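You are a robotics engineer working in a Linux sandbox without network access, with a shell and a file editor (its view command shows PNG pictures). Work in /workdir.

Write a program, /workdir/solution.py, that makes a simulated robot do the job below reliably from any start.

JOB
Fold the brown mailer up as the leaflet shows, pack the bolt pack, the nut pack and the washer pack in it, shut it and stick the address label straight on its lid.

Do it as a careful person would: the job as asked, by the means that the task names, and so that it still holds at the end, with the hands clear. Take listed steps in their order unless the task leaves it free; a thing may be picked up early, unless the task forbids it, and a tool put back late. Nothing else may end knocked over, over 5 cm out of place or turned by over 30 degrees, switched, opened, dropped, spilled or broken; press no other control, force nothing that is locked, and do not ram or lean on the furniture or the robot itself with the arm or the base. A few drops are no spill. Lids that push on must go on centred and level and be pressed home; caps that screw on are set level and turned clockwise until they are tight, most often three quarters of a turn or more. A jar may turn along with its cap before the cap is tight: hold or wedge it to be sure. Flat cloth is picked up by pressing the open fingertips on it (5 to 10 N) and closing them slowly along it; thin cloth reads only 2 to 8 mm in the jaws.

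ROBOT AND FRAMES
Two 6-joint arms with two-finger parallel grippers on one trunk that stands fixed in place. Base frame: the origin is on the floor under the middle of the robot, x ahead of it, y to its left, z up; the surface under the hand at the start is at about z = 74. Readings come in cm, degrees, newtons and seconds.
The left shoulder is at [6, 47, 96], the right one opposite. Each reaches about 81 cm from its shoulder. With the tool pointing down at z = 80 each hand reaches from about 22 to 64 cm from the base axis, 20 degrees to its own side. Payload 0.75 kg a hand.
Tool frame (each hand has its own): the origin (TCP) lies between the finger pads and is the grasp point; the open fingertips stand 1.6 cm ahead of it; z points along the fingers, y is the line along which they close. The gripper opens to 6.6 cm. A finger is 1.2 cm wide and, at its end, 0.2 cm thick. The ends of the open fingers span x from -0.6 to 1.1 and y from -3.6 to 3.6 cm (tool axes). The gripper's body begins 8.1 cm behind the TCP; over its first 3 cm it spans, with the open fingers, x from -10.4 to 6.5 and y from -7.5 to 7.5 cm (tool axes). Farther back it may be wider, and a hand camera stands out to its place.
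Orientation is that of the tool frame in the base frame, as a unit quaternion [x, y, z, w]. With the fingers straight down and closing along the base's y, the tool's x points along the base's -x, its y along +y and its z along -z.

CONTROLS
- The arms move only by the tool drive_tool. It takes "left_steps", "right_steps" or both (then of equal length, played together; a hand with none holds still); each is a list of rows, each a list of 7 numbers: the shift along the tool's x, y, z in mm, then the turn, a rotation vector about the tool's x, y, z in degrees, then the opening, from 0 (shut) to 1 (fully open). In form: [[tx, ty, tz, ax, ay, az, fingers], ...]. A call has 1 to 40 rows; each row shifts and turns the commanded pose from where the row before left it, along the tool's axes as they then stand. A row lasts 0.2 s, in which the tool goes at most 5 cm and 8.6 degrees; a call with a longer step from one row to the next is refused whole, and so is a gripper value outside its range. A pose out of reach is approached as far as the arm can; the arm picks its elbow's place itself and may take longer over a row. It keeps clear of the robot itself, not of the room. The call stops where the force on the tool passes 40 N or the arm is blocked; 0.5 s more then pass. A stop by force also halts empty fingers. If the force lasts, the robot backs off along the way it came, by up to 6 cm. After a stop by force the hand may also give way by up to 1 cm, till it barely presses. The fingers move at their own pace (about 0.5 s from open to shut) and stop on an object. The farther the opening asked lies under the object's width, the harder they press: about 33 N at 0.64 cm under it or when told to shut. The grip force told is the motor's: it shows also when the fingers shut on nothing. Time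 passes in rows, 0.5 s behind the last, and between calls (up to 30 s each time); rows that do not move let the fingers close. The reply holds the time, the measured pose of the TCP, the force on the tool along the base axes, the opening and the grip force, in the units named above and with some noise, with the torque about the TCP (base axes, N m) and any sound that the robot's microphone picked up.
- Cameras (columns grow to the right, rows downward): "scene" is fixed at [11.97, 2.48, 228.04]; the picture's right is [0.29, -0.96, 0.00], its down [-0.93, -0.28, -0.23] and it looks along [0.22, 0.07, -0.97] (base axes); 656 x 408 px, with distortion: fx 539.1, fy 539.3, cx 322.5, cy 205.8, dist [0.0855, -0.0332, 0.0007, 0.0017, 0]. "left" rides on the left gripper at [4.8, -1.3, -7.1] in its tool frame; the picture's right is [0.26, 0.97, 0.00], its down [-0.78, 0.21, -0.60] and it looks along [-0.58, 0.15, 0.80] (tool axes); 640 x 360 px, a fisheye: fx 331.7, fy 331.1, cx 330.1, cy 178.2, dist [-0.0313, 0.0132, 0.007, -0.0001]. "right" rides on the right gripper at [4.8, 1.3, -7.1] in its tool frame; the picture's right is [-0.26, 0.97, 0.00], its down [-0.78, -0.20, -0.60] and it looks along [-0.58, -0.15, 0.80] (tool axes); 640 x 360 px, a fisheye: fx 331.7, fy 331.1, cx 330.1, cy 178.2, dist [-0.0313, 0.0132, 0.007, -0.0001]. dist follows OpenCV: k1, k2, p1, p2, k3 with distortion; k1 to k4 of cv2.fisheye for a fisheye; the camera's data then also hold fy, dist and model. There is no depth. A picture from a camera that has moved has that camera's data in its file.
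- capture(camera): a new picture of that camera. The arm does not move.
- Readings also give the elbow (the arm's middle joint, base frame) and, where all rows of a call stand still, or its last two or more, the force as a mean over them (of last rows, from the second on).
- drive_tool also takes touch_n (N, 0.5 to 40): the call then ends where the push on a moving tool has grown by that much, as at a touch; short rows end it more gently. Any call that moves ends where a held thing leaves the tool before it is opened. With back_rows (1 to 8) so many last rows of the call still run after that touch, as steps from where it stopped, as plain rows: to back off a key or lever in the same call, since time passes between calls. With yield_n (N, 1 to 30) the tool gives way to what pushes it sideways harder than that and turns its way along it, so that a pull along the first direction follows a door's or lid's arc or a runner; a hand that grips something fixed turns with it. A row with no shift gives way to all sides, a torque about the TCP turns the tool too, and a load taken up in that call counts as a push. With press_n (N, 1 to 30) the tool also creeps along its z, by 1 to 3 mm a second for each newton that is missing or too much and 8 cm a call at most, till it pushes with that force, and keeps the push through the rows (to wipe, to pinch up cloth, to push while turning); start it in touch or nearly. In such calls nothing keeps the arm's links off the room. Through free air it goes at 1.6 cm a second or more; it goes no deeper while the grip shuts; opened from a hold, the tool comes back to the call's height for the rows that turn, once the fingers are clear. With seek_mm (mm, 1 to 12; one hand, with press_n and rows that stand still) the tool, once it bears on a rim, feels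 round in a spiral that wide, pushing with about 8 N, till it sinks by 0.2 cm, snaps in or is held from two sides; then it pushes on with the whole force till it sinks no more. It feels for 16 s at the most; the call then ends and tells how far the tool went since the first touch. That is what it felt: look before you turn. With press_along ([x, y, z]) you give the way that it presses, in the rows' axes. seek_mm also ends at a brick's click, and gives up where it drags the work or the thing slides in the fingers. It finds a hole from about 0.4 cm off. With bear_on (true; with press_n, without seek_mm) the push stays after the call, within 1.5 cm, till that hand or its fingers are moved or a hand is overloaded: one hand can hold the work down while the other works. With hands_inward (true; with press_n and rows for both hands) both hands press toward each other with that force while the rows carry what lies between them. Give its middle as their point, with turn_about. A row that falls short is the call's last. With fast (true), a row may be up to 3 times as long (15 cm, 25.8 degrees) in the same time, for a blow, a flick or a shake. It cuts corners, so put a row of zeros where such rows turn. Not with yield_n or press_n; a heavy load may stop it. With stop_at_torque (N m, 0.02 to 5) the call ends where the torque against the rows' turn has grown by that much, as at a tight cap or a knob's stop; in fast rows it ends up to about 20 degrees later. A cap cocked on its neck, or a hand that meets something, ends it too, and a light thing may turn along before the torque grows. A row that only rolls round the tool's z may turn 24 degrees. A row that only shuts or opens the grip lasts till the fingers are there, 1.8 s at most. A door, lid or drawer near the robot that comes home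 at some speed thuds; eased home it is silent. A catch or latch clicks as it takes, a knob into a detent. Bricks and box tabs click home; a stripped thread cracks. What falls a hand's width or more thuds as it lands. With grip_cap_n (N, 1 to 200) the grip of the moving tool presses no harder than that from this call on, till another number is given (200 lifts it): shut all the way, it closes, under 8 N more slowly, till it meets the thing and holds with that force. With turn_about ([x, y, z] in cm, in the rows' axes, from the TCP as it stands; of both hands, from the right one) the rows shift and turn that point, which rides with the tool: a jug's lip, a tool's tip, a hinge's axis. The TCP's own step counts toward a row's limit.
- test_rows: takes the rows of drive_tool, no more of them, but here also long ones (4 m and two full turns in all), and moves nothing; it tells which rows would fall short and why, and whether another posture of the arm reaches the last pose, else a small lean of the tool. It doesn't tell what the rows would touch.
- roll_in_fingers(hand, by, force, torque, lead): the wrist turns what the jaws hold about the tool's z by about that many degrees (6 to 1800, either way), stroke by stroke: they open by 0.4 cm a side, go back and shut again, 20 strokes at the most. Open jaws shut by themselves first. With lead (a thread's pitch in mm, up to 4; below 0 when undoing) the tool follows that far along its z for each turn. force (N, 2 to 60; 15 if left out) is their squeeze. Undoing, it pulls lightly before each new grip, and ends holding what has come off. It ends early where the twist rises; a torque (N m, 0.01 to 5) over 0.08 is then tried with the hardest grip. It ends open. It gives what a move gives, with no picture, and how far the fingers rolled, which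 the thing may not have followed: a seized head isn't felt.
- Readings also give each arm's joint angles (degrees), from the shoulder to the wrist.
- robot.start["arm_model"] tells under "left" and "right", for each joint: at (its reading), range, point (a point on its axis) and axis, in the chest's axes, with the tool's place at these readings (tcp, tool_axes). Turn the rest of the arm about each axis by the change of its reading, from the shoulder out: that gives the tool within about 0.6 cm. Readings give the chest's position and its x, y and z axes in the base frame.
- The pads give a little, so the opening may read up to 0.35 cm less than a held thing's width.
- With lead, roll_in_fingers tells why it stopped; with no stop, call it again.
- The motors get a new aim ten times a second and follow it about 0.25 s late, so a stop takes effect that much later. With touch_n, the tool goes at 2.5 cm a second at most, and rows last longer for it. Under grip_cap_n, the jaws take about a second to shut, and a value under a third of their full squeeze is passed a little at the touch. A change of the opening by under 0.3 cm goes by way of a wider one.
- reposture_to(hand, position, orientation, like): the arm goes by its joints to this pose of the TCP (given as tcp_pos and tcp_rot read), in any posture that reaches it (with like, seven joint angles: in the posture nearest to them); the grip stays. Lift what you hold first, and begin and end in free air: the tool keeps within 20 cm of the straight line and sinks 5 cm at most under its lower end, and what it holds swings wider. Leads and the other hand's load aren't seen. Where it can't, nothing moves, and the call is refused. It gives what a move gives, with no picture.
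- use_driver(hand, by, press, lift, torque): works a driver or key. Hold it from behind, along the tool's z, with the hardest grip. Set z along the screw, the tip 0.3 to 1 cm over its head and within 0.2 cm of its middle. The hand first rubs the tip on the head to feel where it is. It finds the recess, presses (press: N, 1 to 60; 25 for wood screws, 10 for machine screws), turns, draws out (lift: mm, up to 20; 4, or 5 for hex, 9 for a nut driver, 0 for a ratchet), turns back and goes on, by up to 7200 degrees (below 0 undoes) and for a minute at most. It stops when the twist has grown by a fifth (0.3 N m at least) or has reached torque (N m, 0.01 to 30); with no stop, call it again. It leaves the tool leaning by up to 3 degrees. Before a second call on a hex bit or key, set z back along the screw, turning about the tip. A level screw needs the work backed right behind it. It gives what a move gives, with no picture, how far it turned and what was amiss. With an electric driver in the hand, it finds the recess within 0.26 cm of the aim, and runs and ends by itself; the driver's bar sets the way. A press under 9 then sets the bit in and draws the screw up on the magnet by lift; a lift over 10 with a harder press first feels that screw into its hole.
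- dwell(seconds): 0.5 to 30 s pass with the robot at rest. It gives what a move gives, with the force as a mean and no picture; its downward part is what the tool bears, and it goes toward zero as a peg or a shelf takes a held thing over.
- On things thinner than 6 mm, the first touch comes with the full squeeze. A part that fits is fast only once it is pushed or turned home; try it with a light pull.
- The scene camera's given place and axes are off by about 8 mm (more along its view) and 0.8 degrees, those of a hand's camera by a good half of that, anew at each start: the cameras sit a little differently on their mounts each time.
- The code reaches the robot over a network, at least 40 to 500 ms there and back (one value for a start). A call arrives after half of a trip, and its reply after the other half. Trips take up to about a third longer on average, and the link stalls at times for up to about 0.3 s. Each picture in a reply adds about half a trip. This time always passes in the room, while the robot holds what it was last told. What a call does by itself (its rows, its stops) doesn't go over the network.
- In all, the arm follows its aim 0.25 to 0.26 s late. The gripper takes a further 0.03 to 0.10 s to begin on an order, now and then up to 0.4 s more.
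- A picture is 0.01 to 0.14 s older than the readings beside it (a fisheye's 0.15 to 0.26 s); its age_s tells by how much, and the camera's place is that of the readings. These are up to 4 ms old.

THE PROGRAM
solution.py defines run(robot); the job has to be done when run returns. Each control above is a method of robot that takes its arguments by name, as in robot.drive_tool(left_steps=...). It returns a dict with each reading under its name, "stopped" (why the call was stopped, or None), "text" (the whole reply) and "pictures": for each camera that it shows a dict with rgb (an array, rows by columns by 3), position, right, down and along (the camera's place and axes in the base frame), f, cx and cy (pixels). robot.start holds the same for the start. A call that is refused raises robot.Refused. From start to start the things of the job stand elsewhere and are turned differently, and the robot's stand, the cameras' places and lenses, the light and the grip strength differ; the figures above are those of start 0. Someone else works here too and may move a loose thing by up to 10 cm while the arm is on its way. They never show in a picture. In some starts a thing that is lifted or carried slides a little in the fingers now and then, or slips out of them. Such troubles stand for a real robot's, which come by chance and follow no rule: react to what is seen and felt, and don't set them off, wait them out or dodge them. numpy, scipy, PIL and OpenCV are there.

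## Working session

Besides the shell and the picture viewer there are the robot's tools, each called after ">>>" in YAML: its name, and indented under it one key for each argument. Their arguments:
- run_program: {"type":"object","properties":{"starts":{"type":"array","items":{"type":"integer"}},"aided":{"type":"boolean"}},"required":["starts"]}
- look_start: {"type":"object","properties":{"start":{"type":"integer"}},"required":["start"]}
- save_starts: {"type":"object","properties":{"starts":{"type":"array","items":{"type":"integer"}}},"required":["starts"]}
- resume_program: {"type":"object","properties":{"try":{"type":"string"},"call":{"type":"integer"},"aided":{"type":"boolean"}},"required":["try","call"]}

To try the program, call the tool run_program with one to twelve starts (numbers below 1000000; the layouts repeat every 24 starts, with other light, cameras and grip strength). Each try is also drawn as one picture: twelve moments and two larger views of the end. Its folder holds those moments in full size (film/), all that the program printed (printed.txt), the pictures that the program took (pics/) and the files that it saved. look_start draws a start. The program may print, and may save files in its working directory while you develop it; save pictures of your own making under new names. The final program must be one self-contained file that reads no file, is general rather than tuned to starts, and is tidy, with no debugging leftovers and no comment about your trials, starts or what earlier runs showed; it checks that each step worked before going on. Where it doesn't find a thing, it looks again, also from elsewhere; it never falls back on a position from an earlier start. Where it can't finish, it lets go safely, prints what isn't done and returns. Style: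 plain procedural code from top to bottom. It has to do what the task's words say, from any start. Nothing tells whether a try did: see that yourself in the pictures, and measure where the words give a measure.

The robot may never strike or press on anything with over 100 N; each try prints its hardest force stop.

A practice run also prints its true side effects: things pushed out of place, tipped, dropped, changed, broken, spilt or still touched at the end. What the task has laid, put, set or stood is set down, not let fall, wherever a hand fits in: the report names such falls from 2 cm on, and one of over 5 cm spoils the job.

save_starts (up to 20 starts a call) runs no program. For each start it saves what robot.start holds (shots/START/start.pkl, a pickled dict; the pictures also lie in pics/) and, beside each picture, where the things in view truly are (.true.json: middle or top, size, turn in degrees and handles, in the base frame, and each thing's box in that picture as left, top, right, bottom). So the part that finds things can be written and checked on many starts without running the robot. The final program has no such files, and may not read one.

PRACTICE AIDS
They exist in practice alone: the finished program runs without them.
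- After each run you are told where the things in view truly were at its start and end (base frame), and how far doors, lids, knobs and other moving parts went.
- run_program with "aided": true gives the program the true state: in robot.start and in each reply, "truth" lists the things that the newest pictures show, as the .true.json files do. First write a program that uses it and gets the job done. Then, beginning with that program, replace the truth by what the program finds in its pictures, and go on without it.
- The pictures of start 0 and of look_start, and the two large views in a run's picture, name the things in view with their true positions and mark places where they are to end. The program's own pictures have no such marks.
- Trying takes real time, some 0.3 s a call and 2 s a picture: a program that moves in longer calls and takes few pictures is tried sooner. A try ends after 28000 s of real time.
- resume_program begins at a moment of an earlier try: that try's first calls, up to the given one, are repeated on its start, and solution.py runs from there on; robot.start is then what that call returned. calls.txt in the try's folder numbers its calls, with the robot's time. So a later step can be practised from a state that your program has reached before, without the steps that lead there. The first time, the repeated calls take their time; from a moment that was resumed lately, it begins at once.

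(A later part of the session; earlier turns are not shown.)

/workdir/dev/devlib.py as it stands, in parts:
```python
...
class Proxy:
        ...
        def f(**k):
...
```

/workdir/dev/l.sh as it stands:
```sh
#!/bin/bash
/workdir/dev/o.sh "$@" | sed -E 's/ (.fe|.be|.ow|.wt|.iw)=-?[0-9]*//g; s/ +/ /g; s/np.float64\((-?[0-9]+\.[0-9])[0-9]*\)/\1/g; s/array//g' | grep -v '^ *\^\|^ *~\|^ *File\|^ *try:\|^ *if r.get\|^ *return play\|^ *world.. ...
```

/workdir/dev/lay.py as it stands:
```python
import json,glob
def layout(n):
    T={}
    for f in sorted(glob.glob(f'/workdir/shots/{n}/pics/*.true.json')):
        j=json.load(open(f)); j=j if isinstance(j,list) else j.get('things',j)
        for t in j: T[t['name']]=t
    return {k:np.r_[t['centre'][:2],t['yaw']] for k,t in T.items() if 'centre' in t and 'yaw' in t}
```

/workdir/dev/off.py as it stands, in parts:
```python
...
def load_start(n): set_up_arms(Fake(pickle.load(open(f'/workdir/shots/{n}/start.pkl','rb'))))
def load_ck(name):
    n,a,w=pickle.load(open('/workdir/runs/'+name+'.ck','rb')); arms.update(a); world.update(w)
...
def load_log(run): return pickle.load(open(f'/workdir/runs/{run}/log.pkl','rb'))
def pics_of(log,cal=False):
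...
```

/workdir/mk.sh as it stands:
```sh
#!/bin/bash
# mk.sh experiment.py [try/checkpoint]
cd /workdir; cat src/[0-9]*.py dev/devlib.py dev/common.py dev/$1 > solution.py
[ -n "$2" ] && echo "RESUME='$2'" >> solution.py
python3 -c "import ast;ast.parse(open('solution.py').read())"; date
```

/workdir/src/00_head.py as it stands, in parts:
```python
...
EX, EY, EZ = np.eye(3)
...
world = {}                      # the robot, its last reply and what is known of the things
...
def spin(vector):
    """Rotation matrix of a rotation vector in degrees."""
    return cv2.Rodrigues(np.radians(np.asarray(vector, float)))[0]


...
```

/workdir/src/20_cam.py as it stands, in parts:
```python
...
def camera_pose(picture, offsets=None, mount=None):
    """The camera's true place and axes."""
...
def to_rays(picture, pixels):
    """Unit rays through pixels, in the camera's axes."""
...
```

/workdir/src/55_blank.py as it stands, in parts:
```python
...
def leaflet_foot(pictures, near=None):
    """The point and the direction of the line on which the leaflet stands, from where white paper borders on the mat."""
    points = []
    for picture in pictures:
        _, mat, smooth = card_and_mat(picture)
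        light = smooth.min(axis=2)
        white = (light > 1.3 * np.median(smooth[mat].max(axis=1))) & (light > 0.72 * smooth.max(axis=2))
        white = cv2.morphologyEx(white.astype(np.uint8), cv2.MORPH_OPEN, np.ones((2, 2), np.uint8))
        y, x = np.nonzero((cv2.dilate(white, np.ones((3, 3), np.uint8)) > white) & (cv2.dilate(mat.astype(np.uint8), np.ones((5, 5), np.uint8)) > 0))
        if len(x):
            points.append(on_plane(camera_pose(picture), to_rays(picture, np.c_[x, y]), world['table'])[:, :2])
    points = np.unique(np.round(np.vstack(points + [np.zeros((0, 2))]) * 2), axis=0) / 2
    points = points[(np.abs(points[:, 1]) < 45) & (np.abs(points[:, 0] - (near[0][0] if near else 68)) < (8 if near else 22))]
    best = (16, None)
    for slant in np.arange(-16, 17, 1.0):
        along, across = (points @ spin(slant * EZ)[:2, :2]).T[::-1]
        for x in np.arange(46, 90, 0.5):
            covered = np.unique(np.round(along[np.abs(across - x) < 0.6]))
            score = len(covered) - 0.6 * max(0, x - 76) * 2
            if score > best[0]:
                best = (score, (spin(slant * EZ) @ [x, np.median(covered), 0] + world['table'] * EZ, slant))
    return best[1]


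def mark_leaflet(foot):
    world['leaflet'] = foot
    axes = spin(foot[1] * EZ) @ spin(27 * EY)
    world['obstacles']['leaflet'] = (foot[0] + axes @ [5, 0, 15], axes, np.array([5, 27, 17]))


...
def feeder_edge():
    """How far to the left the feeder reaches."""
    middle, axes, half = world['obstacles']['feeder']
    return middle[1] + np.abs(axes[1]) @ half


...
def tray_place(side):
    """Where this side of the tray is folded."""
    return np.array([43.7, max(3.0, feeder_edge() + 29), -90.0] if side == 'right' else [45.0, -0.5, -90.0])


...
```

```bash
cd /workdir; cat > dev/m9.py <<'E'
exec(open('/workdir/dev/off.py').read())
for run,n in (('068_start9',9),('068_start3',3)):
    load_start(n); log=load_log(run); load_ck(run+'/find_the_things'); P=pics_of(log)
    T=world['table']
    for p in [p for p in P if p['n']<(90 if n==9 else 45)][-14:]:
        out=[]
        for h in (0,1,2,3):
            world['table']=T+h; f=leaflet_foot([p]); 
            out.append(None if f is None else (round(f[0][0]+f[0][1]*np.tan(np.radians(f[1])),1),f[1]))
        print(n,p['n'],p['camera'],camera_pose(p)[0].round(),*out)
    world['table']=T
E
python3 dev/m9.py | sed 's/np.float64//g'
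```

```text
9 48 scene [  8.  -7. 167.] ((61.9), (10.0)) ((61.4), (10.0)) ((60.9), (10.0)) ((60.4), (10.0))
9 51 left [44.  9. 95.] None None None None
9 54 left [24.  2. 92.] None None None None
9 57 left [20.  2. 94.] ((63.2), (11.0)) ((60.9), (10.0)) ((58.6), (11.0)) ((56.9), (10.0))
9 60 left [16. -5. 91.] ((63.5), (10.0)) ((59.9), (10.0)) ((57.6), (11.0)) ((55.3), (10.0))
9 63 left [37. 17. 90.] None None None None
9 67 right [ 41. -27.  93.] ((63.1), (8.0)) ((61.1), (11.0)) ((60.6), (8.0)) ((59.1), (8.0))
9 70 right [ 22. -16.  91.] ((63.3), (9.0)) ((60.9), (10.0)) ((58.4), (10.0)) ((55.5), (11.0))
9 73 right [ 18. -14.  94.] None None None None
9 76 right [16. -7. 91.] ((63.5), (10.0)) ((60.2), (9.0)) ((58.1), (8.0)) ((54.8), (10.0))
9 79 right [ 31. -32.  89.] None None None None
9 83 right [ 39. -28. 105.] ((61.9), (12.0)) None None None
9 87 left [ 42.  25. 112.] ((62.1), (11.0)) ((61.9), (10.0)) ((61.4), (10.0)) ((61.4), (10.0))
9 88 scene [  8.  -7. 167.] ((61.9), (10.0)) ((61.4), (10.0)) ((60.9), (10.0)) ((60.4), (10.0))
3 5 scene [ 13.   0. 177.] ((57.7), (-9.0)) ((57.6), (-8.0)) ((57.1), (-8.0)) ((56.6), (-8.0))
3 8 left [38. 17. 94.] ((59.7), (-9.0)) ((58.9), (-10.0)) ((57.7), (-9.0)) ((56.2), (-9.0))
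3 11 left [17.  6. 96.] ((60.5), (-7.0)) ((58.2), (-9.0)) ((56.6), (-8.0)) ((54.4), (-7.0))
3 15 left [14.  9. 95.] ((59.6), (-8.0)) ((57.7), (-9.0)) ((55.3), (-10.0)) ((53.0), (-8.0))
3 18 left [ 9. -0. 96.] ((60.1), (-8.0)) ((58.1), (-8.0)) ((55.5), (-8.0)) ((52.8), (-10.0))
3 21 left [31. 24. 90.] None None None None
3 25 right [ 37. -19.  94.] ((59.2), (-9.0)) ((58.2), (-9.0)) ((57.6), (-8.0)) ((56.7), (-9.0))
3 28 right [16. -8. 96.] ((60.1), (-8.0)) ((58.1), (-8.0)) ((56.2), (-9.0)) ((53.7), (-9.0))
3 31 right [ 11. -11.  98.] ((60.2), (-9.0)) ((58.2), (-9.0)) ((56.0), (-8.0)) ((54.7), (-9.0))
3 34 right [ 9. -1. 96.] ((60.1), (-8.0)) ((58.2), (-9.0)) ((55.7), (-9.0)) ((53.7), (-9.0))
3 37 right [ 30. -26.  91.] ((59.7), (-9.0)) ((58.1), (-8.0)) ((56.7), (-9.0)) ((55.2), (-9.0))
3 41 right [ 38. -37. 107.] None None None None
```

```bash
cd /workdir; python3 - <<'E'
def sub(f,a,b,n=1):
    s=open(f).read(); assert s.count(a)>=1,(f,a); open(f,'w').write(s.replace(a,b) if n==0 else s.replace(a,b,n))
sub('src/55_blank.py',"to_rays(picture, np.c_[x, y]), world['table'])[:, :2])","to_rays(picture, np.c_[x, y]), world['table'] + 1.0)[:, :2])")
sub('src/55_blank.py','''"""The point and the direction of the line on which the leaflet stands, from where white paper borders on the mat."""''','''"""The point and the direction of the leaflet's lower edge, 1 cm above the table, from where white paper borders on the mat."""''')
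sub('src/55_blank.py',"axes = spin(foot[1] * EZ) @ spin(27 * EY)\n    world['obstacles']['leaflet'] = (foot[0] + axes @ [5, 0, 15]","axes = spin(foot[1] * EZ) @ spin(28 * EY)\n    world['obstacles']['leaflet'] = (foot[0] + EZ + axes @ [5, 0, 15]")
E
(python3 dev/dry.py 3 11 > /tmp/d1.txt 2>&1 &  python3 dev/dry.py '-d[1,1,3]' 2 5 > /tmp/d2.txt 2>&1; wait);(python3 dev/dry.py '-d[-1,-1,-3]' 1 11 > /tmp/d3.txt 2>&1 &  python3 dev/dry.py '-d[1,-1,-3]' 2 13 > /tmp/d4.txt 2>&1; wait); cat /tmp/d[1-4].txt | grep -v "NOT DONE lift\|stroke" | cut -c1-150; ./mk.sh aided.py
```

```text
START 3 leaflet 58 feeder -29 [ 29.3   0.1 -87. ] views [5, 5]
   first place [ 33.   -2.1 -60. ]
   turn the right back ear in r swing_to LEAFLET 0.6
   turn the right back ear in r fold_ear LEAFLET 0.6
   pitch 66
   time 620 cpu 17
START 11 leaflet 57 feeder -29 [ 30.1   2.2 -82. ] views [5, 5]
   first place [ 33.53  -2.5  -55.  ]
   pitch 25
   time 624 cpu 16
START 2 leaflet 61 feeder -36 [ 33.3 -13.9 -73. ] views [5, 5]
   lay the washer pack aside l move_pack LEAFLET 0.8
   first place [ 35.26  -1.7  -65.  ]
   pitch 25
   time 636 cpu 18
START 5 leaflet 69 feeder -27 [44.5 -6.4 84. ] views [5, 5]
   first place [ 41.38   0.3  -90.  ]
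   NOT DONE slide the blank to its place
   pitch 25
   time 666 cpu 21
START 1 leaflet 66 feeder -25 [ 28.   -7.3 -96. ] views [5, 5]
   first place [ 40.4  -0.1 -85. ]
   raise the back wall r grip_back_wall TRUNK 2.3
   raise the back wall r let_wall_go TRUNK 2.3
   raise the back wall r swing_to TRUNK 2.4
raise the right wall: the right hand finds no way to [ 33.5 -11.7  81.3]
   SETBACK raise the right wall the right hand finds no way to [ 33.5 -11.7  81.3]
   NOT DONE raise the right wall
raise the right wall: the right hand finds no way to [ 33.5 -11.7  81.3]
   SETBACK raise the right wall the right hand finds no way to [ 33.5 -11.7  81.3]
   NOT DONE raise the right wall
raise the right wall: the right hand finds no way to [ 33.5 -11.7  81.3]
   SETBACK raise the right wall the right hand finds no way to [ 33.5 -11.7  81.3]
   NOT DONE raise the right wall
   FAILED raise the right wall GiveUp('raise the right wall') 
   time 239 cpu 7
START 11 leaflet 57 feeder -29 [ 30.1   2.2 -82. ] views [5, 5]
   first place [ 33.53  -2.5  -55.  ]
raise the right wall: the right hand finds no way to [ 33.5 -12.4  81.3]
   SETBACK raise the right wall the right hand finds no way to [ 33.5 -12.4  81.3]
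   NOT DONE raise the right wall
raise the right wall: the right hand finds no way to [ 33.5 -12.4  81.3]
   SETBACK raise the right wall the right hand finds no way to [ 33.5 -12.4  81.3]
   NOT DONE raise the right wall
raise the right wall: the right hand finds no way to [ 33.5 -12.4  81.3]
   SETBACK raise the right wall the right hand finds no way to [ 33.5 -12.4  81.3]
   NOT DONE raise the right wall
   FAILED raise the right wall GiveUp('raise the right wall') 
   time 238 cpu 7
START 2 leaflet 61 feeder -36 [ 33.3 -13.9 -73. ] views [5, 5]
   lay the washer pack aside l move_pack LEAFLET 0.8
   first place [ 35.26  -1.7  -65.  ]
   pitch 25
   time 636 cpu 17
START 13 leaflet 61 feeder -28 [ 37.6  -4.2 -65. ] views [5, 5]
   first place [ 35.18  -1.7  -65.  ]
   pitch 25
   time 630 cpu 15
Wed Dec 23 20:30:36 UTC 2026
```

```bash
cd /workdir; python3 - <<'E'
def sub(f,a,b,n=1):
    s=open(f).read(); assert s.count(a)>=1,(f,a); open(f,'w').write(s.replace(a,b) if n==0 else s.replace(a,b,n))
sub('src/55_blank.py',"    return np.array([43.7, max(3.0, feeder_edge() + 29), -90.0] if side","    x = np.clip(world['leaflet'][0][0] - 15, 43.7, 44.5)\n    return np.array([x, max(3.0, feeder_edge() + 29), -90.0] if side")
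E
python3 dev/dry.py 2 | tail -4; ./mk.sh aided.py
```

```text
   stroke 7 7 [28.54  1.78 76.  ] [ 38.35 -29.67  76.  ]
   NOT DONE lift the front wall
   pitch 25
   time 632 cpu 17
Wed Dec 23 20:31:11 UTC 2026
```

>>> run_program:
  starts: [0,1,2,4,5,6,8,9,11,13,16,17]
  aided: true

```text
start 0: the program ran to its end; ended at 335 s after 208 calls; force stops 0; side effects: sp box front is still touched; picture: runs/069_start0/film.png
truly, at the start (base frame, cm): brown mailer middle [46.0, -15.7, 74.1], turned -14.0 degrees; bolt pack middle [59.5, 15.0, 75.0], turned 42.0 degrees; brown mailer inside top [46.1, -15.3, 74.3], turned -14.0 degrees; nut pack middle [60.0, 27.5, 74.9], turned -42.0 degrees; washer pack middle [43.8, 25.1, 74.9], turned 103.0 degrees; address label middle [52.4, -40.9, 81.5], turned -59.0 degrees; yellow refill tube middle [44.8, 69.7, 77.0], turned -62.0 degrees; blue refill tube middle [51.3, 76.3, 77.0], turned -76.0 degrees; blue refill tube middle [51.3, 70.0, 77.0], turned -74.0 degrees; red refill tube middle [44.5, 63.5, 77.0], turned -108.0 degrees; blue refill tube middle [51.3, 63.1, 77.0], turned -58.0 degrees; red refill tube middle [58.2, 70.1, 77.0], turned -50.0 degrees; yellow refill tube middle [44.5, 56.7, 77.0], turned -76.0 degrees; brown mailer left front ear middle [34.0, -20.3, 74.1], turned to -0.0 degrees (shut 90.0, open 0.0); yellow refill tube middle [58.4, 63.4, 77.0], turned -66.0 degrees; brown mailer front wall middle [44.1, -23.0, 74.1], turned to 0.0 degrees (shut 90.0, open 0.0)
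truly, at the end (base frame, cm): brown mailer middle [43.1, 1.5, 74.1], turned -91.0 degrees; bolt pack middle [38.5, 43.1, 75.0], turned 27.0 degrees; brown mailer inside top [43.5, 1.5, 74.3], turned -91.0 degrees; nut pack middle [47.6, 41.9, 74.9], turned -155.0 degrees; washer pack middle [57.1, 41.6, 74.9], turned 24.0 degrees; address label middle [52.4, -40.9, 81.5], turned -59.0 degrees; brown mailer front wall middle [37.6, 1.6, 76.6], turned to 81.6 degrees (shut 90.0, open 0.0); brown mailer right front ear middle [37.4, -8.8, 76.5], turned to -0.1 degrees (shut 90.0, open 0.0); brown mailer right outer wall middle [42.9, -9.6, 74.2], turned to 0.3 degrees (shut 90.0, open 0.0); brown mailer right wall top middle [42.9, -12.4, 74.2], turned to -0.0 degrees (shut 90.0, open 0.0); brown mailer left front ear middle [37.9, 12.1, 76.5], turned to -0.1 degrees (shut 90.0, open 0.0); brown mailer back wall middle [50.8, 1.4, 74.2], turned to 0.0 degrees (shut 90.0, open 0.0); brown mailer right inner wall middle [42.8, -15.2, 74.2], turned to 0.1 degrees (shut 90.0, open 0.0); brown mailer right back ear middle [50.4, -9.1, 74.2], turned to 0.5 degrees (shut 90.0, open 0.0); brown mailer left outer wall middle [43.4, 12.6, 74.2], turned to 0.2 degrees (shut 90.0, open 0.0); brown mailer left wall top middle [43.4, 15.5, 74.2], turned to -0.2 degrees (shut 90.0, open 0.0)
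truly, parts that move: brown mailer left front ear turns from 90 (shut) to 0 (open) degrees: -0 at the start, -0.1 to 0.2 on the way, -0.1 at the end; brown mailer front wall turns from 90 (shut) to 0 (open) degrees: 0 at the start, 0 to 131.8 on the way, 81.6 at the end; brown mailer left outer wall turns from 90 (shut) to 0 (open) degrees: -0 at the start, -0 to 0.7 on the way, 0.2 at the end; brown mailer left wall top turns from 90 (shut) to 0 (open) degrees: -0 at the start, -0.2 to -0 on the way, -0.2 at the end; brown mailer left inner wall turns from 90 (shut) to 0 (open) degrees: -0 at the start, -0 to 0.2 on the way, 0.1 at the end; brown mailer left back ear turns from 90 (shut) to 0 (open) degrees: 0 at the start, 0 to 0.5 on the way, 0.5 at the end; brown mailer back wall turns from 90 (shut) to 0 (open) degrees: -0 at the start, -0 to 0.6 on the way, 0 at the end; brown mailer right front ear turns from 90 (shut) to 0 (open) degrees: -0 at the start, -0.1 to -0 on the way, -0.1 at the end
raise the back wall: the left hand finds no way to [51.4 20.5 81.6]
raise the back wall: the left hand finds no way to [51.4 20.5 81.6]
raise the back wall: the left hand finds no way to [51.3 20.4 81.6]

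start 1: the program ran to its end; ended at 1013 s after 545 calls; force stops 0; side effects: sp label is still touched; picture: runs/069_start1/film.png
truly, at the start (base frame, cm): brown mailer middle [28.0, -7.3, 74.1], turned -96.0 degrees; bolt pack middle [49.5, 7.6, 75.0], turned 24.0 degrees; brown mailer inside top [28.4, -7.4, 74.3], turned -96.0 degrees; nut pack middle [53.4, 31.0, 74.9], turned 124.0 degrees; washer pack middle [30.9, 15.7, 74.9], turned 30.0 degrees; address label middle [48.5, -35.7, 81.5], turned -59.0 degrees; brown mailer right back ear middle [34.3, -18.5, 74.1], turned to 0.0 degrees (shut 90.0, open 0.0); brown mailer right outer wall middle [26.8, -18.3, 74.1], turned to -0.0 degrees (shut 90.0, open 0.0); brown mailer left inner wall middle [29.9, 9.3, 74.1], turned to 0.0 degrees (shut 90.0, open 0.0); brown mailer right wall top middle [26.5, -21.2, 74.1], turned to -0.0 degrees (shut 90.0, open 0.0); brown mailer back wall middle [35.7, -8.2, 74.1], turned to -0.0 degrees (shut 90.0, open 0.0); brown mailer left wall top middle [29.6, 6.5, 74.1], turned to -0.0 degrees (shut 90.0, open 0.0); brown mailer right inner wall middle [26.2, -23.9, 74.1], turned to 0.0 degrees (shut 90.0, open 0.0); brown mailer right lid wing middle [42.1, -18.2, 74.1], turned to 0.0 degrees (shut 90.0, open 0.0); brown mailer left outer wall middle [29.3, 3.7, 74.1], turned to -0.0 degrees (shut 90.0, open 0.0); brown mailer left back ear middle [36.7, 2.2, 74.1], turned to 0.0 degrees (shut 90.0, open 0.0)
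truly, at the end (base frame, cm): brown mailer inside top [43.7, 1.8, 74.3], turned -88.0 degrees; address label middle [48.8, -35.3, 90.5], turned -59.0 degrees; brown mailer left wall top middle [43.0, 10.0, 79.2], turned to 85.7 degrees (shut 90.0, open 0.0); label feeder middle [52.3, -33.4, 77.7], turned -59.0 degrees; brown mailer left outer wall middle [43.0, 10.4, 76.7], turned to 89.4 degrees (shut 90.0, open 0.0); brown mailer left lid wing middle [43.2, 9.0, 77.1], turned to 98.4 degrees (shut 90.0, open 0.0); brown mailer left inner wall middle [43.1, 9.7, 76.8], turned to 93.4 degrees (shut 90.0, open 0.0); brown mailer lid middle [43.4, 1.8, 78.9], turned to 92.0 degrees (shut 90.0, open 0.0); brown mailer back wall middle [48.4, 1.9, 76.7], turned to 90.6 degrees (shut 90.0, open 0.0); brown mailer tuck flap middle [38.4, 1.6, 76.5], turned to 87.2 degrees (shut 90.0, open 0.0); brown mailer front wall middle [37.9, 1.6, 76.6], turned to 85.8 degrees (shut 90.0, open 0.0); brown mailer right wall top middle [43.5, -6.5, 79.1], turned to 93.8 degrees (shut 90.0, open 0.0); brown mailer right inner wall middle [43.5, -6.1, 76.7], turned to 85.4 degrees (shut 90.0, open 0.0); brown mailer right outer wall middle [43.5, -6.8, 76.7], turned to 89.4 degrees (shut 90.0, open 0.0); blue refill tube middle [48.4, 51.6, 77.0], turned -95.0 degrees; red refill tube middle [41.2, 51.5, 77.0], turned -73.0 degrees
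truly, parts that move: brown mailer right back ear turns from 90 (shut) to 0 (open) degrees: 0 at the start, 0 to 153.5 on the way, 89.4 at the end; brown mailer right outer wall turns from 90 (shut) to 0 (open) degrees: -0 at the start, -0.1 to 90.5 on the way, 89.4 at the end; brown mailer left inner wall turns from 90 (shut) to 0 (open) degrees: 0 at the start, 0 to 109.6 on the way, 93.4 at the end; brown mailer right wall top turns from 90 (shut) to 0 (open) degrees: -0 at the start, -0.1 to 98.7 on the way, 93.8 at the end; brown mailer back wall turns from 90 (shut) to 0 (open) degrees: -0 at the start, -0 to 131.4 on the way, 90.6 at the end; brown mailer left wall top turns from 90 (shut) to 0 (open) degrees: -0 at the start, -0.1 to 98.5 on the way, 85.7 at the end; brown mailer right inner wall turns from 90 (shut) to 0 (open) degrees: 0 at the start, 0 to 109.7 on the way, 85.4 at the end; brown mailer right lid wing turns from 90 (shut) to 0 (open) degrees: 0 at the start, -1.3 to 170.1 on the way, 99 at the end

start 2: the program ran to its end; ended at 1004 s after 560 calls; force stops 0; side effects: sp label is still touched; picture: runs/069_start2/film.png
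truly, at the start (base frame, cm): brown mailer middle [33.3, -13.9, 74.1], turned -73.0 degrees; bolt pack middle [40.3, 4.2, 75.0], turned 68.0 degrees; brown mailer inside top [33.6, -13.7, 74.3], turned -73.0 degrees; nut pack middle [30.7, 12.6, 74.9], turned -127.0 degrees; washer pack middle [56.5, 21.1, 74.9], turned 157.0 degrees; address label middle [46.8, -46.0, 81.5], turned -60.0 degrees; brown mailer left inner wall middle [28.4, 2.1, 74.1], turned to 0.0 degrees (shut 90.0, open 0.0); brown mailer left back ear middle [37.4, -1.7, 74.1], turned to 0.0 degrees (shut 90.0, open 0.0); brown mailer left wall top middle [29.2, -0.5, 74.1], turned to -0.0 degrees (shut 90.0, open 0.0); brown mailer left outer wall middle [30.0, -3.2, 74.1], turned to -0.0 degrees (shut 90.0, open 0.0); brown mailer left lid wing middle [45.1, -0.6, 74.1], turned to 0.0 degrees (shut 90.0, open 0.0); brown mailer left front ear middle [23.0, -6.0, 74.1], turned to -0.0 degrees (shut 90.0, open 0.0); brown mailer back wall middle [40.6, -11.6, 74.1], turned to -0.0 degrees (shut 90.0, open 0.0); label feeder middle [50.7, -43.8, 77.7], turned -60.0 degrees; brown mailer lid middle [47.8, -9.5, 74.1], turned to -0.0 degrees (shut 90.0, open 0.0); brown mailer right inner wall middle [38.1, -29.8, 74.1], turned to 0.0 degrees (shut 90.0, open 0.0)
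truly, at the end (base frame, cm): brown mailer inside top [42.4, 2.3, 74.3], turned -91.0 degrees; address label middle [47.3, -45.8, 90.3], turned -60.0 degrees; brown mailer left wall top middle [42.1, 10.6, 79.2], turned to 84.5 degrees (shut 90.0, open 0.0); label feeder middle [50.7, -43.8, 77.7], turned -60.0 degrees; brown mailer left outer wall middle [42.1, 10.9, 76.7], turned to 89.4 degrees (shut 90.0, open 0.0); brown mailer left lid wing middle [42.1, 9.6, 77.1], turned to 95.0 degrees (shut 90.0, open 0.0); brown mailer left inner wall middle [42.1, 10.2, 76.8], turned to 94.6 degrees (shut 90.0, open 0.0); brown mailer lid middle [42.0, 2.3, 78.9], turned to 91.1 degrees (shut 90.0, open 0.0); brown mailer back wall middle [47.0, 2.2, 76.7], turned to 91.5 degrees (shut 90.0, open 0.0); brown mailer tuck flap middle [37.1, 2.4, 76.5], turned to 88.3 degrees (shut 90.0, open 0.0); brown mailer front wall middle [36.6, 2.4, 76.6], turned to 85.8 degrees (shut 90.0, open 0.0); brown mailer right wall top middle [41.8, -6.0, 79.1], turned to 94.3 degrees (shut 90.0, open 0.0); brown mailer right lid wing middle [41.8, -4.9, 77.1], turned to 98.0 degrees (shut 90.0, open 0.0); brown mailer right inner wall middle [41.8, -5.6, 76.7], turned to 84.8 degrees (shut 90.0, open 0.0); brown mailer right outer wall middle [41.8, -6.3, 76.7], turned to 89.5 degrees (shut 90.0, open 0.0); blue refill tube middle [48.4, 51.6, 77.0], turned -95.0 degrees
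truly, parts that move: brown mailer left inner wall turns from 90 (shut) to 0 (open) degrees: 0 at the start, 0 to 109.3 on the way, 94.6 at the end; brown mailer left back ear turns from 90 (shut) to 0 (open) degrees: 0 at the start, -3.2 to 142.9 on the way, 89.4 at the end; brown mailer left wall top turns from 90 (shut) to 0 (open) degrees: -0 at the start, -0.1 to 98.2 on the way, 84.5 at the end; brown mailer left outer wall turns from 90 (shut) to 0 (open) degrees: -0 at the start, -0.2 to 89.9 on the way, 89.4 at the end; brown mailer left lid wing turns from 90 (shut) to 0 (open) degrees: 0 at the start, -10.8 to 165.2 on the way, 95 at the end; brown mailer left front ear turns from 90 (shut) to 0 (open) degrees: -0 at the start, -28.8 to 156.4 on the way, 89.4 at the end; brown mailer back wall turns from 90 (shut) to 0 (open) degrees: -0 at the start, -0.1 to 127 on the way, 91.5 at the end; brown mailer lid turns from 90 (shut) to 0 (open) degrees: -0 at the start, -0.3 to 91.2 on the way, 91.1 at the end

start 4: the program ran to its end; ended at 1089 s after 616 calls; force stops 1, the hardest at 40 N; side effects: none; picture: runs/069_start4/film.png
truly, at the start (base frame, cm): brown mailer middle [43.3, -5.8, 74.1], turned -162.0 degrees; bolt pack middle [51.0, 37.4, 75.0], turned -168.0 degrees; brown mailer inside top [43.4, -6.2, 74.3], turned -162.0 degrees; nut pack middle [36.6, 14.1, 74.9], turned -34.0 degrees; washer pack middle [54.1, 29.2, 74.9], turned 157.0 degrees; address label middle [53.2, -38.4, 81.5], turned -75.0 degrees; brown mailer right outer wall middle [32.7, -9.3, 74.1], turned to -0.0 degrees (shut 90.0, open 0.0); brown mailer right wall top middle [30.1, -10.2, 74.1], turned to -0.0 degrees (shut 90.0,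 open 0.0); brown mailer right inner wall middle [27.4, -11.0, 74.1], turned to -0.0 degrees (shut 90.0, open 0.0); brown mailer right front ear middle [31.0, -1.9, 74.1], turned to -0.0 degrees (shut 90.0, open 0.0); brown mailer right back ear middle [35.7, -16.2, 74.1], turned to 0.0 degrees (shut 90.0, open 0.0); brown mailer front wall middle [40.9, 1.4, 74.1], turned to 0.0 degrees (shut 90.0, open 0.0); brown mailer back wall middle [45.7, -13.1, 74.1], turned to -0.0 degrees (shut 90.0, open 0.0); brown mailer right lid wing middle [39.3, -23.2, 74.1], turned to 0.0 degrees (shut 90.0, open 0.0); brown mailer lid middle [48.0, -20.2, 74.1], turned to -0.0 degrees (shut 90.0, open 0.0); brown mailer left outer wall middle [53.9, -2.4, 74.1], turned to -0.0 degrees (shut 90.0, open 0.0)
truly, at the end (base frame, cm): brown mailer middle [45.6, 0.5, 74.1], turned -87.0 degrees; bolt pack middle [45.8, 4.1, 75.3], turned -179.0 degrees; nut pack middle [45.9, -2.1, 75.2], turned 2.0 degrees; washer pack middle [45.7, 3.5, 77.2], turned 3.0 degrees; address label middle [53.2, -38.4, 81.5], turned -75.0 degrees; brown mailer left lid wing middle [45.0, 7.8, 80.4], turned to 96.4 degrees (shut 90.0, open 0.0); brown mailer tuck flap middle [40.3, 0.2, 85.6], turned to 6.8 degrees (shut 90.0, open 0.0); brown mailer left wall top middle [45.2, 8.8, 79.2], turned to 81.6 degrees (shut 90.0, open 0.0); brown mailer left front ear middle [42.0, 8.6, 76.7], turned to 89.4 degrees (shut 90.0, open 0.0); brown mailer right lid wing middle [45.7, -6.6, 80.5], turned to 99.1 degrees (shut 90.0, open 0.0); brown mailer right wall top middle [46.0, -7.7, 79.1], turned to 92.6 degrees (shut 90.0, open 0.0); brown mailer left outer wall middle [45.1, 9.1, 76.7], turned to 89.5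 degrees (shut 90.0, open 0.0); brown mailer left inner wall middle [45.2, 8.4, 76.8], turned to 97.5 degrees (shut 90.0, open 0.0); brown mailer lid middle [46.4, 0.6, 81.9], turned to 55.3 degrees (shut 90.0, open 0.0); brown mailer right front ear middle [42.9, -7.9, 76.7], turned to 89.4 degrees (shut 90.0, open 0.0); brown mailer front wall middle [40.2, 0.3, 76.6], turned to 84.7 degrees (shut 90.0, open 0.0)
truly, parts that move: brown mailer right outer wall turns from 90 (shut) to 0 (open) degrees: -0 at the start, -0.2 to 90.4 on the way, 89.4 at the end; brown mailer right wall top turns from 90 (shut) to 0 (open) degrees: -0 at the start, -0.2 to 98.7 on the way, 92.6 at the end; brown mailer right inner wall turns from 90 (shut) to 0 (open) degrees: -0 at the start, -0 to 110.1 on the way, 86.6 at the end; brown mailer right front ear turns from 90 (shut) to 0 (open) degrees: -0 at the start, -30.6 to 160.7 on the way, 89.4 at the end; brown mailer right back ear turns from 90 (shut) to 0 (open) degrees: 0 at the start, 0 to 150.5 on the way, 89.4 at the end; brown mailer front wall turns from 90 (shut) to 0 (open) degrees: 0 at the start, -0.2 to 149.5 on the way, 84.7 at the end; brown mailer back wall turns from 90 (shut) to 0 (open) degrees: -0 at the start, -0 to 127.9 on the way, 90.7 at the end; brown mailer right lid wing turns from 90 (shut) to 0 (open) degrees: 0 at the start, -1.4 to 170.3 on the way, 99.1 at the end
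lift the front wall: stopped in row 3 (right hand): the force on the tool passed its limit at 40 N (the readings are from after the stop); the commanded pose is now the measured one

start 5: the program ran to its end; ended at 995 s after 612 calls; force stops 1, the hardest at 43 N; side effects: none; picture: runs/069_start5/film.png
truly, at the start (base frame, cm): brown mailer middle [44.5, -6.4, 74.1], turned 84.0 degrees; bolt pack middle [34.4, 15.1, 75.0], turned -94.0 degrees; brown mailer inside top [44.1, -6.3, 74.3], turned 84.0 degrees; nut pack middle [53.5, 22.5, 74.9], turned -57.0 degrees; washer pack middle [41.8, 34.0, 74.9], turned 128.0 degrees; address label middle [40.7, -33.3, 81.5], turned -109.0 degrees; brown mailer back wall middle [36.8, -5.6, 74.1], turned to -0.0 degrees (shut 90.0, open 0.0); brown mailer lid middle [29.4, -4.8, 74.1], turned to -0.0 degrees (shut 90.0, open 0.0); brown mailer left lid wing middle [28.3, -14.0, 74.1], turned to 0.0 degrees (shut 90.0, open 0.0); brown mailer left back ear middle [35.9, -16.0, 74.1], turned to 0.0 degrees (shut 90.0, open 0.0); brown mailer tuck flap middle [22.3, -4.1, 74.1], turned to -0.0 degrees (shut 90.0, open 0.0); brown mailer left outer wall middle [43.3, -17.4, 74.1], turned to -0.0 degrees (shut 90.0, open 0.0); brown mailer right lid wing middle [30.2, 4.4, 74.1], turned to 0.0 degrees (shut 90.0, open 0.0); brown mailer right back ear middle [38.0, 4.8, 74.1], turned to 0.0 degrees (shut 90.0, open 0.0); brown mailer left wall top middle [43.0, -20.2, 74.1], turned to -0.0 degrees (shut 90.0, open 0.0); brown mailer right inner wall middle [46.2, 10.2, 74.1], turned to 0.0 degrees (shut 90.0, open 0.0)
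truly, at the end (base frame, cm): brown mailer inside top [43.9, 1.7, 74.3], turned -91.0 degrees; address label middle [44.0, 1.6, 79.1], turned -91.0 degrees; label feeder middle [44.9, -34.7, 77.7], turned -109.0 degrees; brown mailer left wall top middle [43.6, 9.9, 79.2], turned to 81.9 degrees (shut 90.0, open 0.0); brown mailer left front ear middle [40.5, 10.0, 76.7], turned to 89.4 degrees (shut 90.0, open 0.0); brown mailer left outer wall middle [43.6, 10.3, 76.7], turned to 89.5 degrees (shut 90.0, open 0.0); brown mailer right wall top middle [43.4, -6.6, 79.1], turned to 94.3 degrees (shut 90.0, open 0.0); brown mailer left inner wall middle [43.6, 9.6, 76.8], turned to 97.2 degrees (shut 90.0, open 0.0); brown mailer left lid wing middle [43.6, 8.9, 77.1], turned to 96.9 degrees (shut 90.0, open 0.0); yellow refill tube middle [39.5, 56.7, 77.0], turned -76.0 degrees; red refill tube middle [46.2, 56.5, 77.0], turned -73.0 degrees; brown mailer right front ear middle [40.2, -6.5, 76.7], turned to 89.4 degrees (shut 90.0, open 0.0); brown mailer right outer wall middle [43.4, -6.9, 76.7], turned to 89.4 degrees (shut 90.0, open 0.0); brown mailer right inner wall middle [43.4, -6.2, 76.7], turned to 84.8 degrees (shut 90.0, open 0.0); brown mailer right lid wing middle [43.5, -5.5, 77.1], turned to 98.9 degrees (shut 90.0, open 0.0); blue refill tube middle [53.4, 56.6, 77.0], turned -95.0 degrees
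truly, parts that move: brown mailer back wall turns from 90 (shut) to 0 (open) degrees: -0 at the start, -0 to 126.7 on the way, 91 at the end; brown mailer lid turns from 90 (shut) to 0 (open) degrees: -0 at the start, -3.8 to 91.7 on the way, 91.7 at the end; brown mailer left lid wing turns from 90 (shut) to 0 (open) degrees: 0 at the start, -16.2 to 167.4 on the way, 96.9 at the end; brown mailer left back ear turns from 90 (shut) to 0 (open) degrees: 0 at the start, -3.2 to 148.6 on the way, 89.4 at the end; brown mailer tuck flap turns from 90 (shut) to 0 (open) degrees: -0 at the start, -0 to 122.2 on the way, 87.6 at the end; brown mailer left outer wall turns from 90 (shut) to 0 (open) degrees: -0 at the start, -0.6 to 89.9 on the way, 89.5 at the end; brown mailer right lid wing turns from 90 (shut) to 0 (open) degrees: 0 at the start, -1.6 to 168.8 on the way, 98.9 at the end; brown mailer right back ear turns from 90 (shut) to 0 (open) degrees: 0 at the start, 0 to 154.7 on the way, 89.4 at the end
roll the right wall in: stopped in row 3 (right hand): the force on the tool passed its limit at 43 N (the readings are from after the stop); the commanded pose is now the measured one

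start 6: the program ran to its end; ended at 1059 s after 632 calls; force stops 0; side effects: none; picture: runs/069_start6/film.png
truly, at the start (base frame, cm): brown mailer middle [40.5, -0.7, 74.1], turned 156.0 degrees; bolt pack middle [45.3, 17.8, 75.0], turned -157.0 degrees; brown mailer inside top [40.3, -1.1, 74.3], turned 156.0 degrees; nut pack middle [48.2, 33.0, 74.9], turned 88.0 degrees; washer pack middle [24.5, 18.6, 74.9], turned -90.0 degrees; address label middle [37.8, -34.1, 81.5], turned -122.0 degrees; brown mailer right front ear middle [34.1, 10.4, 74.1], turned to -0.0 degrees (shut 90.0, open 0.0); brown mailer right wall top middle [27.8, 5.0, 74.1], turned to -0.0 degrees (shut 90.0, open 0.0); brown mailer right inner wall middle [25.3, 6.1, 74.1], turned to 0.0 degrees (shut 90.0, open 0.0); brown mailer right outer wall middle [30.4, 3.8, 74.1], turned to -0.0 degrees (shut 90.0, open 0.0); brown mailer right lid wing middle [25.8, -10.8, 74.1], turned to 0.0 degrees (shut 90.0, open 0.0); brown mailer right back ear middle [27.9, -3.3, 74.1], turned to 0.0 degrees (shut 90.0, open 0.0); brown mailer lid middle [34.3, -14.6, 74.1], turned to -0.0 degrees (shut 90.0, open 0.0); brown mailer front wall middle [43.6, 6.2, 74.1], turned to 0.0 degrees (shut 90.0, open 0.0); brown mailer back wall middle [37.4, -7.7, 74.1], turned to -0.0 degrees (shut 90.0, open 0.0); brown mailer tuck flap middle [31.3, -21.0, 74.1], turned to -0.0 degrees (shut 90.0, open 0.0)
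truly, at the end (base frame, cm): brown mailer middle [44.0, 2.6, 74.1], turned -89.0 degrees; bolt pack middle [44.2, 5.6, 75.3], turned 178.0 degrees; nut pack middle [44.7, -0.2, 75.2], turned 2.0 degrees; washer pack middle [44.5, 5.3, 77.2], turned -2.0 degrees; address label middle [37.8, -34.1, 81.5], turned -122.0 degrees; brown mailer left lid wing middle [43.8, 9.8, 80.5], turned to 96.3 degrees (shut 90.0, open 0.0); brown mailer tuck flap middle [38.8, 2.5, 85.3], turned to 17.6 degrees (shut 90.0, open 0.0); brown mailer left wall top middle [44.0, 10.9, 79.2], turned to 85.9 degrees (shut 90.0, open 0.0); brown mailer left front ear middle [40.8, 10.8, 76.7], turned to 89.4 degrees (shut 90.0, open 0.0); brown mailer left outer wall middle [44.0, 11.2, 76.7], turned to 89.4 degrees (shut 90.0, open 0.0); brown mailer right lid wing middle [43.9, -4.6, 80.5], turned to 98.3 degrees (shut 90.0, open 0.0); brown mailer left inner wall middle [44.0, 10.5, 76.8], turned to 93.2 degrees (shut 90.0, open 0.0); brown mailer right wall top middle [44.1, -5.7, 79.1], turned to 93.6 degrees (shut 90.0, open 0.0); brown mailer lid middle [44.9, 2.6, 82.0], turned to 54.4 degrees (shut 90.0, open 0.0); brown mailer front wall middle [38.7, 2.5, 76.6], turned to 85.0 degrees (shut 90.0, open 0.0); brown mailer right front ear middle [41.0, -5.7, 76.7], turned to 89.4 degrees (shut 90.0, open 0.0)
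truly, parts that move: brown mailer right front ear turns from 90 (shut) to 0 (open) degrees: -0 at the start, -27.2 to 160.6 on the way, 89.4 at the end; brown mailer right wall top turns from 90 (shut) to 0 (open) degrees: -0 at the start, -1.5 to 98.3 on the way, 93.6 at the end; brown mailer right inner wall turns from 90 (shut) to 0 (open) degrees: 0 at the start, -1.5 to 108.9 on the way, 85.5 at the end; brown mailer right outer wall turns from 90 (shut) to 0 (open) degrees: -0 at the start, -0.2 to 89.9 on the way, 89.4 at the end; brown mailer right lid wing turns from 90 (shut) to 0 (open) degrees: 0 at the start, -1.4 to 172 on the way, 98.3 at the end; brown mailer right back ear turns from 90 (shut) to 0 (open) degrees: 0 at the start, 0 to 149.8 on the way, 89.4 at the end; brown mailer lid turns from 90 (shut) to 0 (open) degrees: -0 at the start, -0.3 to 89.2 on the way, 54.4 at the end; brown mailer front wall turns from 90 (shut) to 0 (open) degrees: 0 at the start, 0 to 148.1 on the way, 85 at the end

start 8: the program ran to its end; ended at 1115 s after 613 calls; force stops 0; side effects: none; picture: runs/069_start8/film.png
truly, at the start (base frame, cm): brown mailer middle [42.7, -12.0, 74.1], turned 65.0 degrees; bolt pack middle [67.6, 17.8, 75.0], turned 44.0 degrees; brown mailer inside top [42.3, -11.8, 74.3], turned 65.0 degrees; nut pack middle [55.5, 13.5, 74.9], turned -89.0 degrees; washer pack middle [33.8, 14.6, 74.9], turned 121.0 degrees; address label middle [57.9, -39.0, 81.5], turned -90.0 degrees; yellow refill tube middle [44.8, 69.7, 77.0], turned -62.0 degrees; red refill tube middle [44.5, 63.5, 77.0], turned -108.0 degrees; brown mailer left outer wall middle [38.0, -22.1, 74.1], turned to -0.0 degrees (shut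 90.0, open 0.0); brown mailer left back ear middle [31.5, -18.3, 74.1], turned to 0.0 degrees (shut 90.0, open 0.0); brown mailer left wall top middle [36.8, -24.6, 74.1], turned to 0.0 degrees (shut 90.0, open 0.0); brown mailer back wall middle [35.7, -8.8, 74.1], turned to -0.0 degrees (shut 90.0, open 0.0); brown mailer left inner wall middle [35.7, -27.1, 74.1], turned to 0.0 degrees (shut 90.0, open 0.0); brown mailer left front ear middle [45.1, -24.7, 74.1], turned to -0.0 degrees (shut 90.0, open 0.0); yellow refill tube middle [44.5, 56.7, 77.0], turned -76.0 degrees; brown mailer front wall middle [49.6, -15.2, 74.1], turned to 0.0 degrees (shut 90.0, open 0.0)
truly, at the end (base frame, cm): brown mailer inside top [44.5, 1.2, 74.3], turned -90.0 degrees; address label middle [44.7, 0.9, 79.1], turned -91.0 degrees; brown mailer left wall top middle [44.2, 9.5, 79.2], turned to 81.2 degrees (shut 90.0, open 0.0); brown mailer left front ear middle [41.0, 9.5, 76.7], turned to 89.4 degrees (shut 90.0, open 0.0); brown mailer right wall top middle [44.1, -7.0, 79.1], turned to 93.1 degrees (shut 90.0, open 0.0); brown mailer left outer wall middle [44.2, 9.8, 76.7], turned to 89.5 degrees (shut 90.0, open 0.0); brown mailer left inner wall middle [44.2, 9.1, 76.8], turned to 97.9 degrees (shut 90.0, open 0.0); brown mailer left lid wing middle [44.3, 8.5, 77.1], turned to 96.3 degrees (shut 90.0, open 0.0); label feeder middle [62.4, -39.0, 77.7], turned -90.0 degrees; yellow refill tube middle [44.5, 56.7, 77.0], turned -76.0 degrees; brown mailer right front ear middle [41.0, -7.0, 76.7], turned to 89.4 degrees (shut 90.0, open 0.0); brown mailer right outer wall middle [44.1, -7.4, 76.7], turned to 89.4 degrees (shut 90.0, open 0.0); brown mailer right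 inner wall middle [44.1, -6.7, 76.7], turned to 86.0 degrees (shut 90.0, open 0.0); brown mailer right lid wing middle [44.2, -6.0, 77.1], turned to 98.1 degrees (shut 90.0, open 0.0); red refill tube middle [51.2, 56.5, 77.0], turned -73.0 degrees; brown mailer lid middle [44.3, 1.2, 78.9], turned to 92.5 degrees (shut 90.0, open 0.0)
truly, parts that move: brown mailer left outer wall turns from 90 (shut) to 0 (open) degrees: -0 at the start, -1.1 to 90.4 on the way, 89.5 at the end; brown mailer left back ear turns from 90 (shut) to 0 (open) degrees: 0 at the start, -0.4 to 148.1 on the way, 89.4 at the end; brown mailer left wall top turns from 90 (shut) to 0 (open) degrees: 0 at the start, -0.3 to 98.9 on the way, 81.2 at the end; brown mailer back wall turns from 90 (shut) to 0 (open) degrees: -0 at the start, -0.2 to 130.8 on the way, 90.2 at the end; brown mailer left inner wall turns from 90 (shut) to 0 (open) degrees: 0 at the start, 0 to 109.5 on the way, 97.9 at the end; brown mailer left front ear turns from 90 (shut) to 0 (open) degrees: -0 at the start, -28.8 to 158.2 on the way, 89.4 at the end; brown mailer front wall turns from 90 (shut) to 0 (open) degrees: 0 at the start, 0 to 149 on the way, 84.6 at the end; brown mailer left lid wing turns from 90 (shut) to 0 (open) degrees: 0 at the start, -12.6 to 166.7 on the way, 96.3 at the end

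start 9: the program ran to its end; ended at 646 s after 425 calls; force stops 2, the hardest at 40 N; side effects: sp box front is still touched; picture: runs/069_start9/film.png
truly, at the start (base frame, cm): brown mailer middle [35.3, -9.4, 74.1], turned -79.0 degrees; bolt pack middle [49.6, 14.9, 75.0], turned 52.0 degrees; brown mailer inside top [35.7, -9.3, 74.3], turned -79.0 degrees; nut pack middle [39.8, 17.0, 74.9], turned -108.0 degrees; washer pack middle [52.6, 25.6, 74.9], turned -7.0 degrees; address label middle [45.0, -28.2, 81.5], turned -118.0 degrees; brown mailer front wall middle [27.8, -10.8, 74.1], turned to 0.0 degrees (shut 90.0, open 0.0); brown mailer right outer wall middle [37.3, -20.3, 74.1], turned to -0.0 degrees (shut 90.0, open 0.0); brown mailer right front ear middle [29.8, -21.1, 74.1], turned to -0.0 degrees (shut 90.0, open 0.0); brown mailer back wall middle [42.9, -8.0, 74.1], turned to -0.0 degrees (shut 90.0, open 0.0); brown mailer right wall top middle [37.9, -23.1, 74.1], turned to -0.0 degrees (shut 90.0, open 0.0); brown mailer right back ear middle [44.6, -18.3, 74.1], turned to 0.0 degrees (shut 90.0, open 0.0); brown mailer right inner wall middle [38.4, -25.8, 74.1], turned to 0.0 degrees (shut 90.0, open 0.0); brown mailer left outer wall middle [33.3, 1.5, 74.1], turned to -0.0 degrees (shut 90.0, open 0.0); brown mailer left front ear middle [26.0, -0.5, 74.1], turned to -0.0 degrees (shut 90.0, open 0.0); brown mailer left back ear middle [40.8, 2.3, 74.1], turned to 0.0 degrees (shut 90.0, open 0.0)
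truly, at the end (base frame, cm): brown mailer middle [48.8, -3.3, 74.3], turned -95.0 degrees; bolt pack middle [36.7, 43.1, 75.0], turned 26.0 degrees; brown mailer inside top [49.2, -3.3, 74.5], turned -95.0 degrees; nut pack middle [55.9, 42.1, 74.9], turned -154.0 degrees; washer pack middle [46.0, 42.2, 74.9], turned 26.0 degrees; address label middle [45.0, -28.2, 81.5], turned -118.0 degrees; brown mailer front wall middle [43.7, -2.9, 76.6], turned to 91.4 degrees (shut 90.0, open 0.0); brown mailer right inner wall middle [48.1, -11.2, 76.9], turned to 86.1 degrees (shut 90.0, open 0.0); brown mailer right wall top middle [48.0, -11.5, 79.3], turned to 93.0 degrees (shut 90.0, open 0.0); brown mailer right outer wall middle [48.1, -11.9, 76.8], turned to 89.4 degrees (shut 90.0, open 0.0); brown mailer back wall middle [54.0, -3.7, 77.0], turned to 87.9 degrees (shut 90.0, open 0.0); brown mailer left front ear middle [46.6, 5.2, 76.5], turned to 89.0 degrees (shut 90.0, open 0.0); brown mailer lid middle [54.0, -3.7, 84.5], turned to 0.5 degrees (shut 90.0, open 0.0); brown mailer left inner wall middle [49.8, 10.7, 80.3], turned to 0.8 degrees (shut 90.0, open 0.0); brown mailer left lid wing middle [54.8, 5.5, 84.6], turned to -1.2 degrees (shut 90.0, open 0.0); brown mailer right lid wing middle [53.2, -12.9, 84.6], turned to -1.0 degrees (shut 90.0, open 0.0)
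truly, parts that move: brown mailer front wall turns from 90 (shut) to 0 (open) degrees: 0 at the start, 0 to 148.3 on the way, 91.4 at the end; brown mailer right outer wall turns from 90 (shut) to 0 (open) degrees: -0 at the start, -0.3 to 90.6 on the way, 89.4 at the end; brown mailer right front ear turns from 90 (shut) to 0 (open) degrees: -0 at the start, -27.8 to 154.3 on the way, 89.4 at the end; brown mailer back wall turns from 90 (shut) to 0 (open) degrees: -0 at the start, -0.2 to 127.4 on the way, 87.9 at the end; brown mailer right wall top turns from 90 (shut) to 0 (open) degrees: -0 at the start, -0.4 to 98.9 on the way, 93 at the end; brown mailer right back ear turns from 90 (shut) to 0 (open) degrees: 0 at the start, 0 to 158.7 on the way, 89.4 at the end; brown mailer right inner wall turns from 90 (shut) to 0 (open) degrees: 0 at the start, 0 to 108.6 on the way, 86.1 at the end; brown mailer left outer wall turns from 90 (shut) to 0 (open) degrees: -0 at the start, -0.2 to 87.4 on the way, 47.4 at the end
roll the right wall in: stopped in row 5 (right hand): the force on the tool passed its limit at 40 N (the readings are from after the stop); the commanded pose is now the measured one
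roll the left wall in: stopped in row 5 (left hand): the force on the tool passed its limit at 40 N (the readings are from after the stop); the commanded pose is now the measured one
roll the left wall in: the left hand finds no way to [41.4 11.7 82.3]
roll the left wall in: the left hand finds no way to [41.4 11.8 82.3]

start 11: the program ran to its end; ended at 942 s after 585 calls; force stops 0; side effects: none; picture: runs/069_start11/film.png
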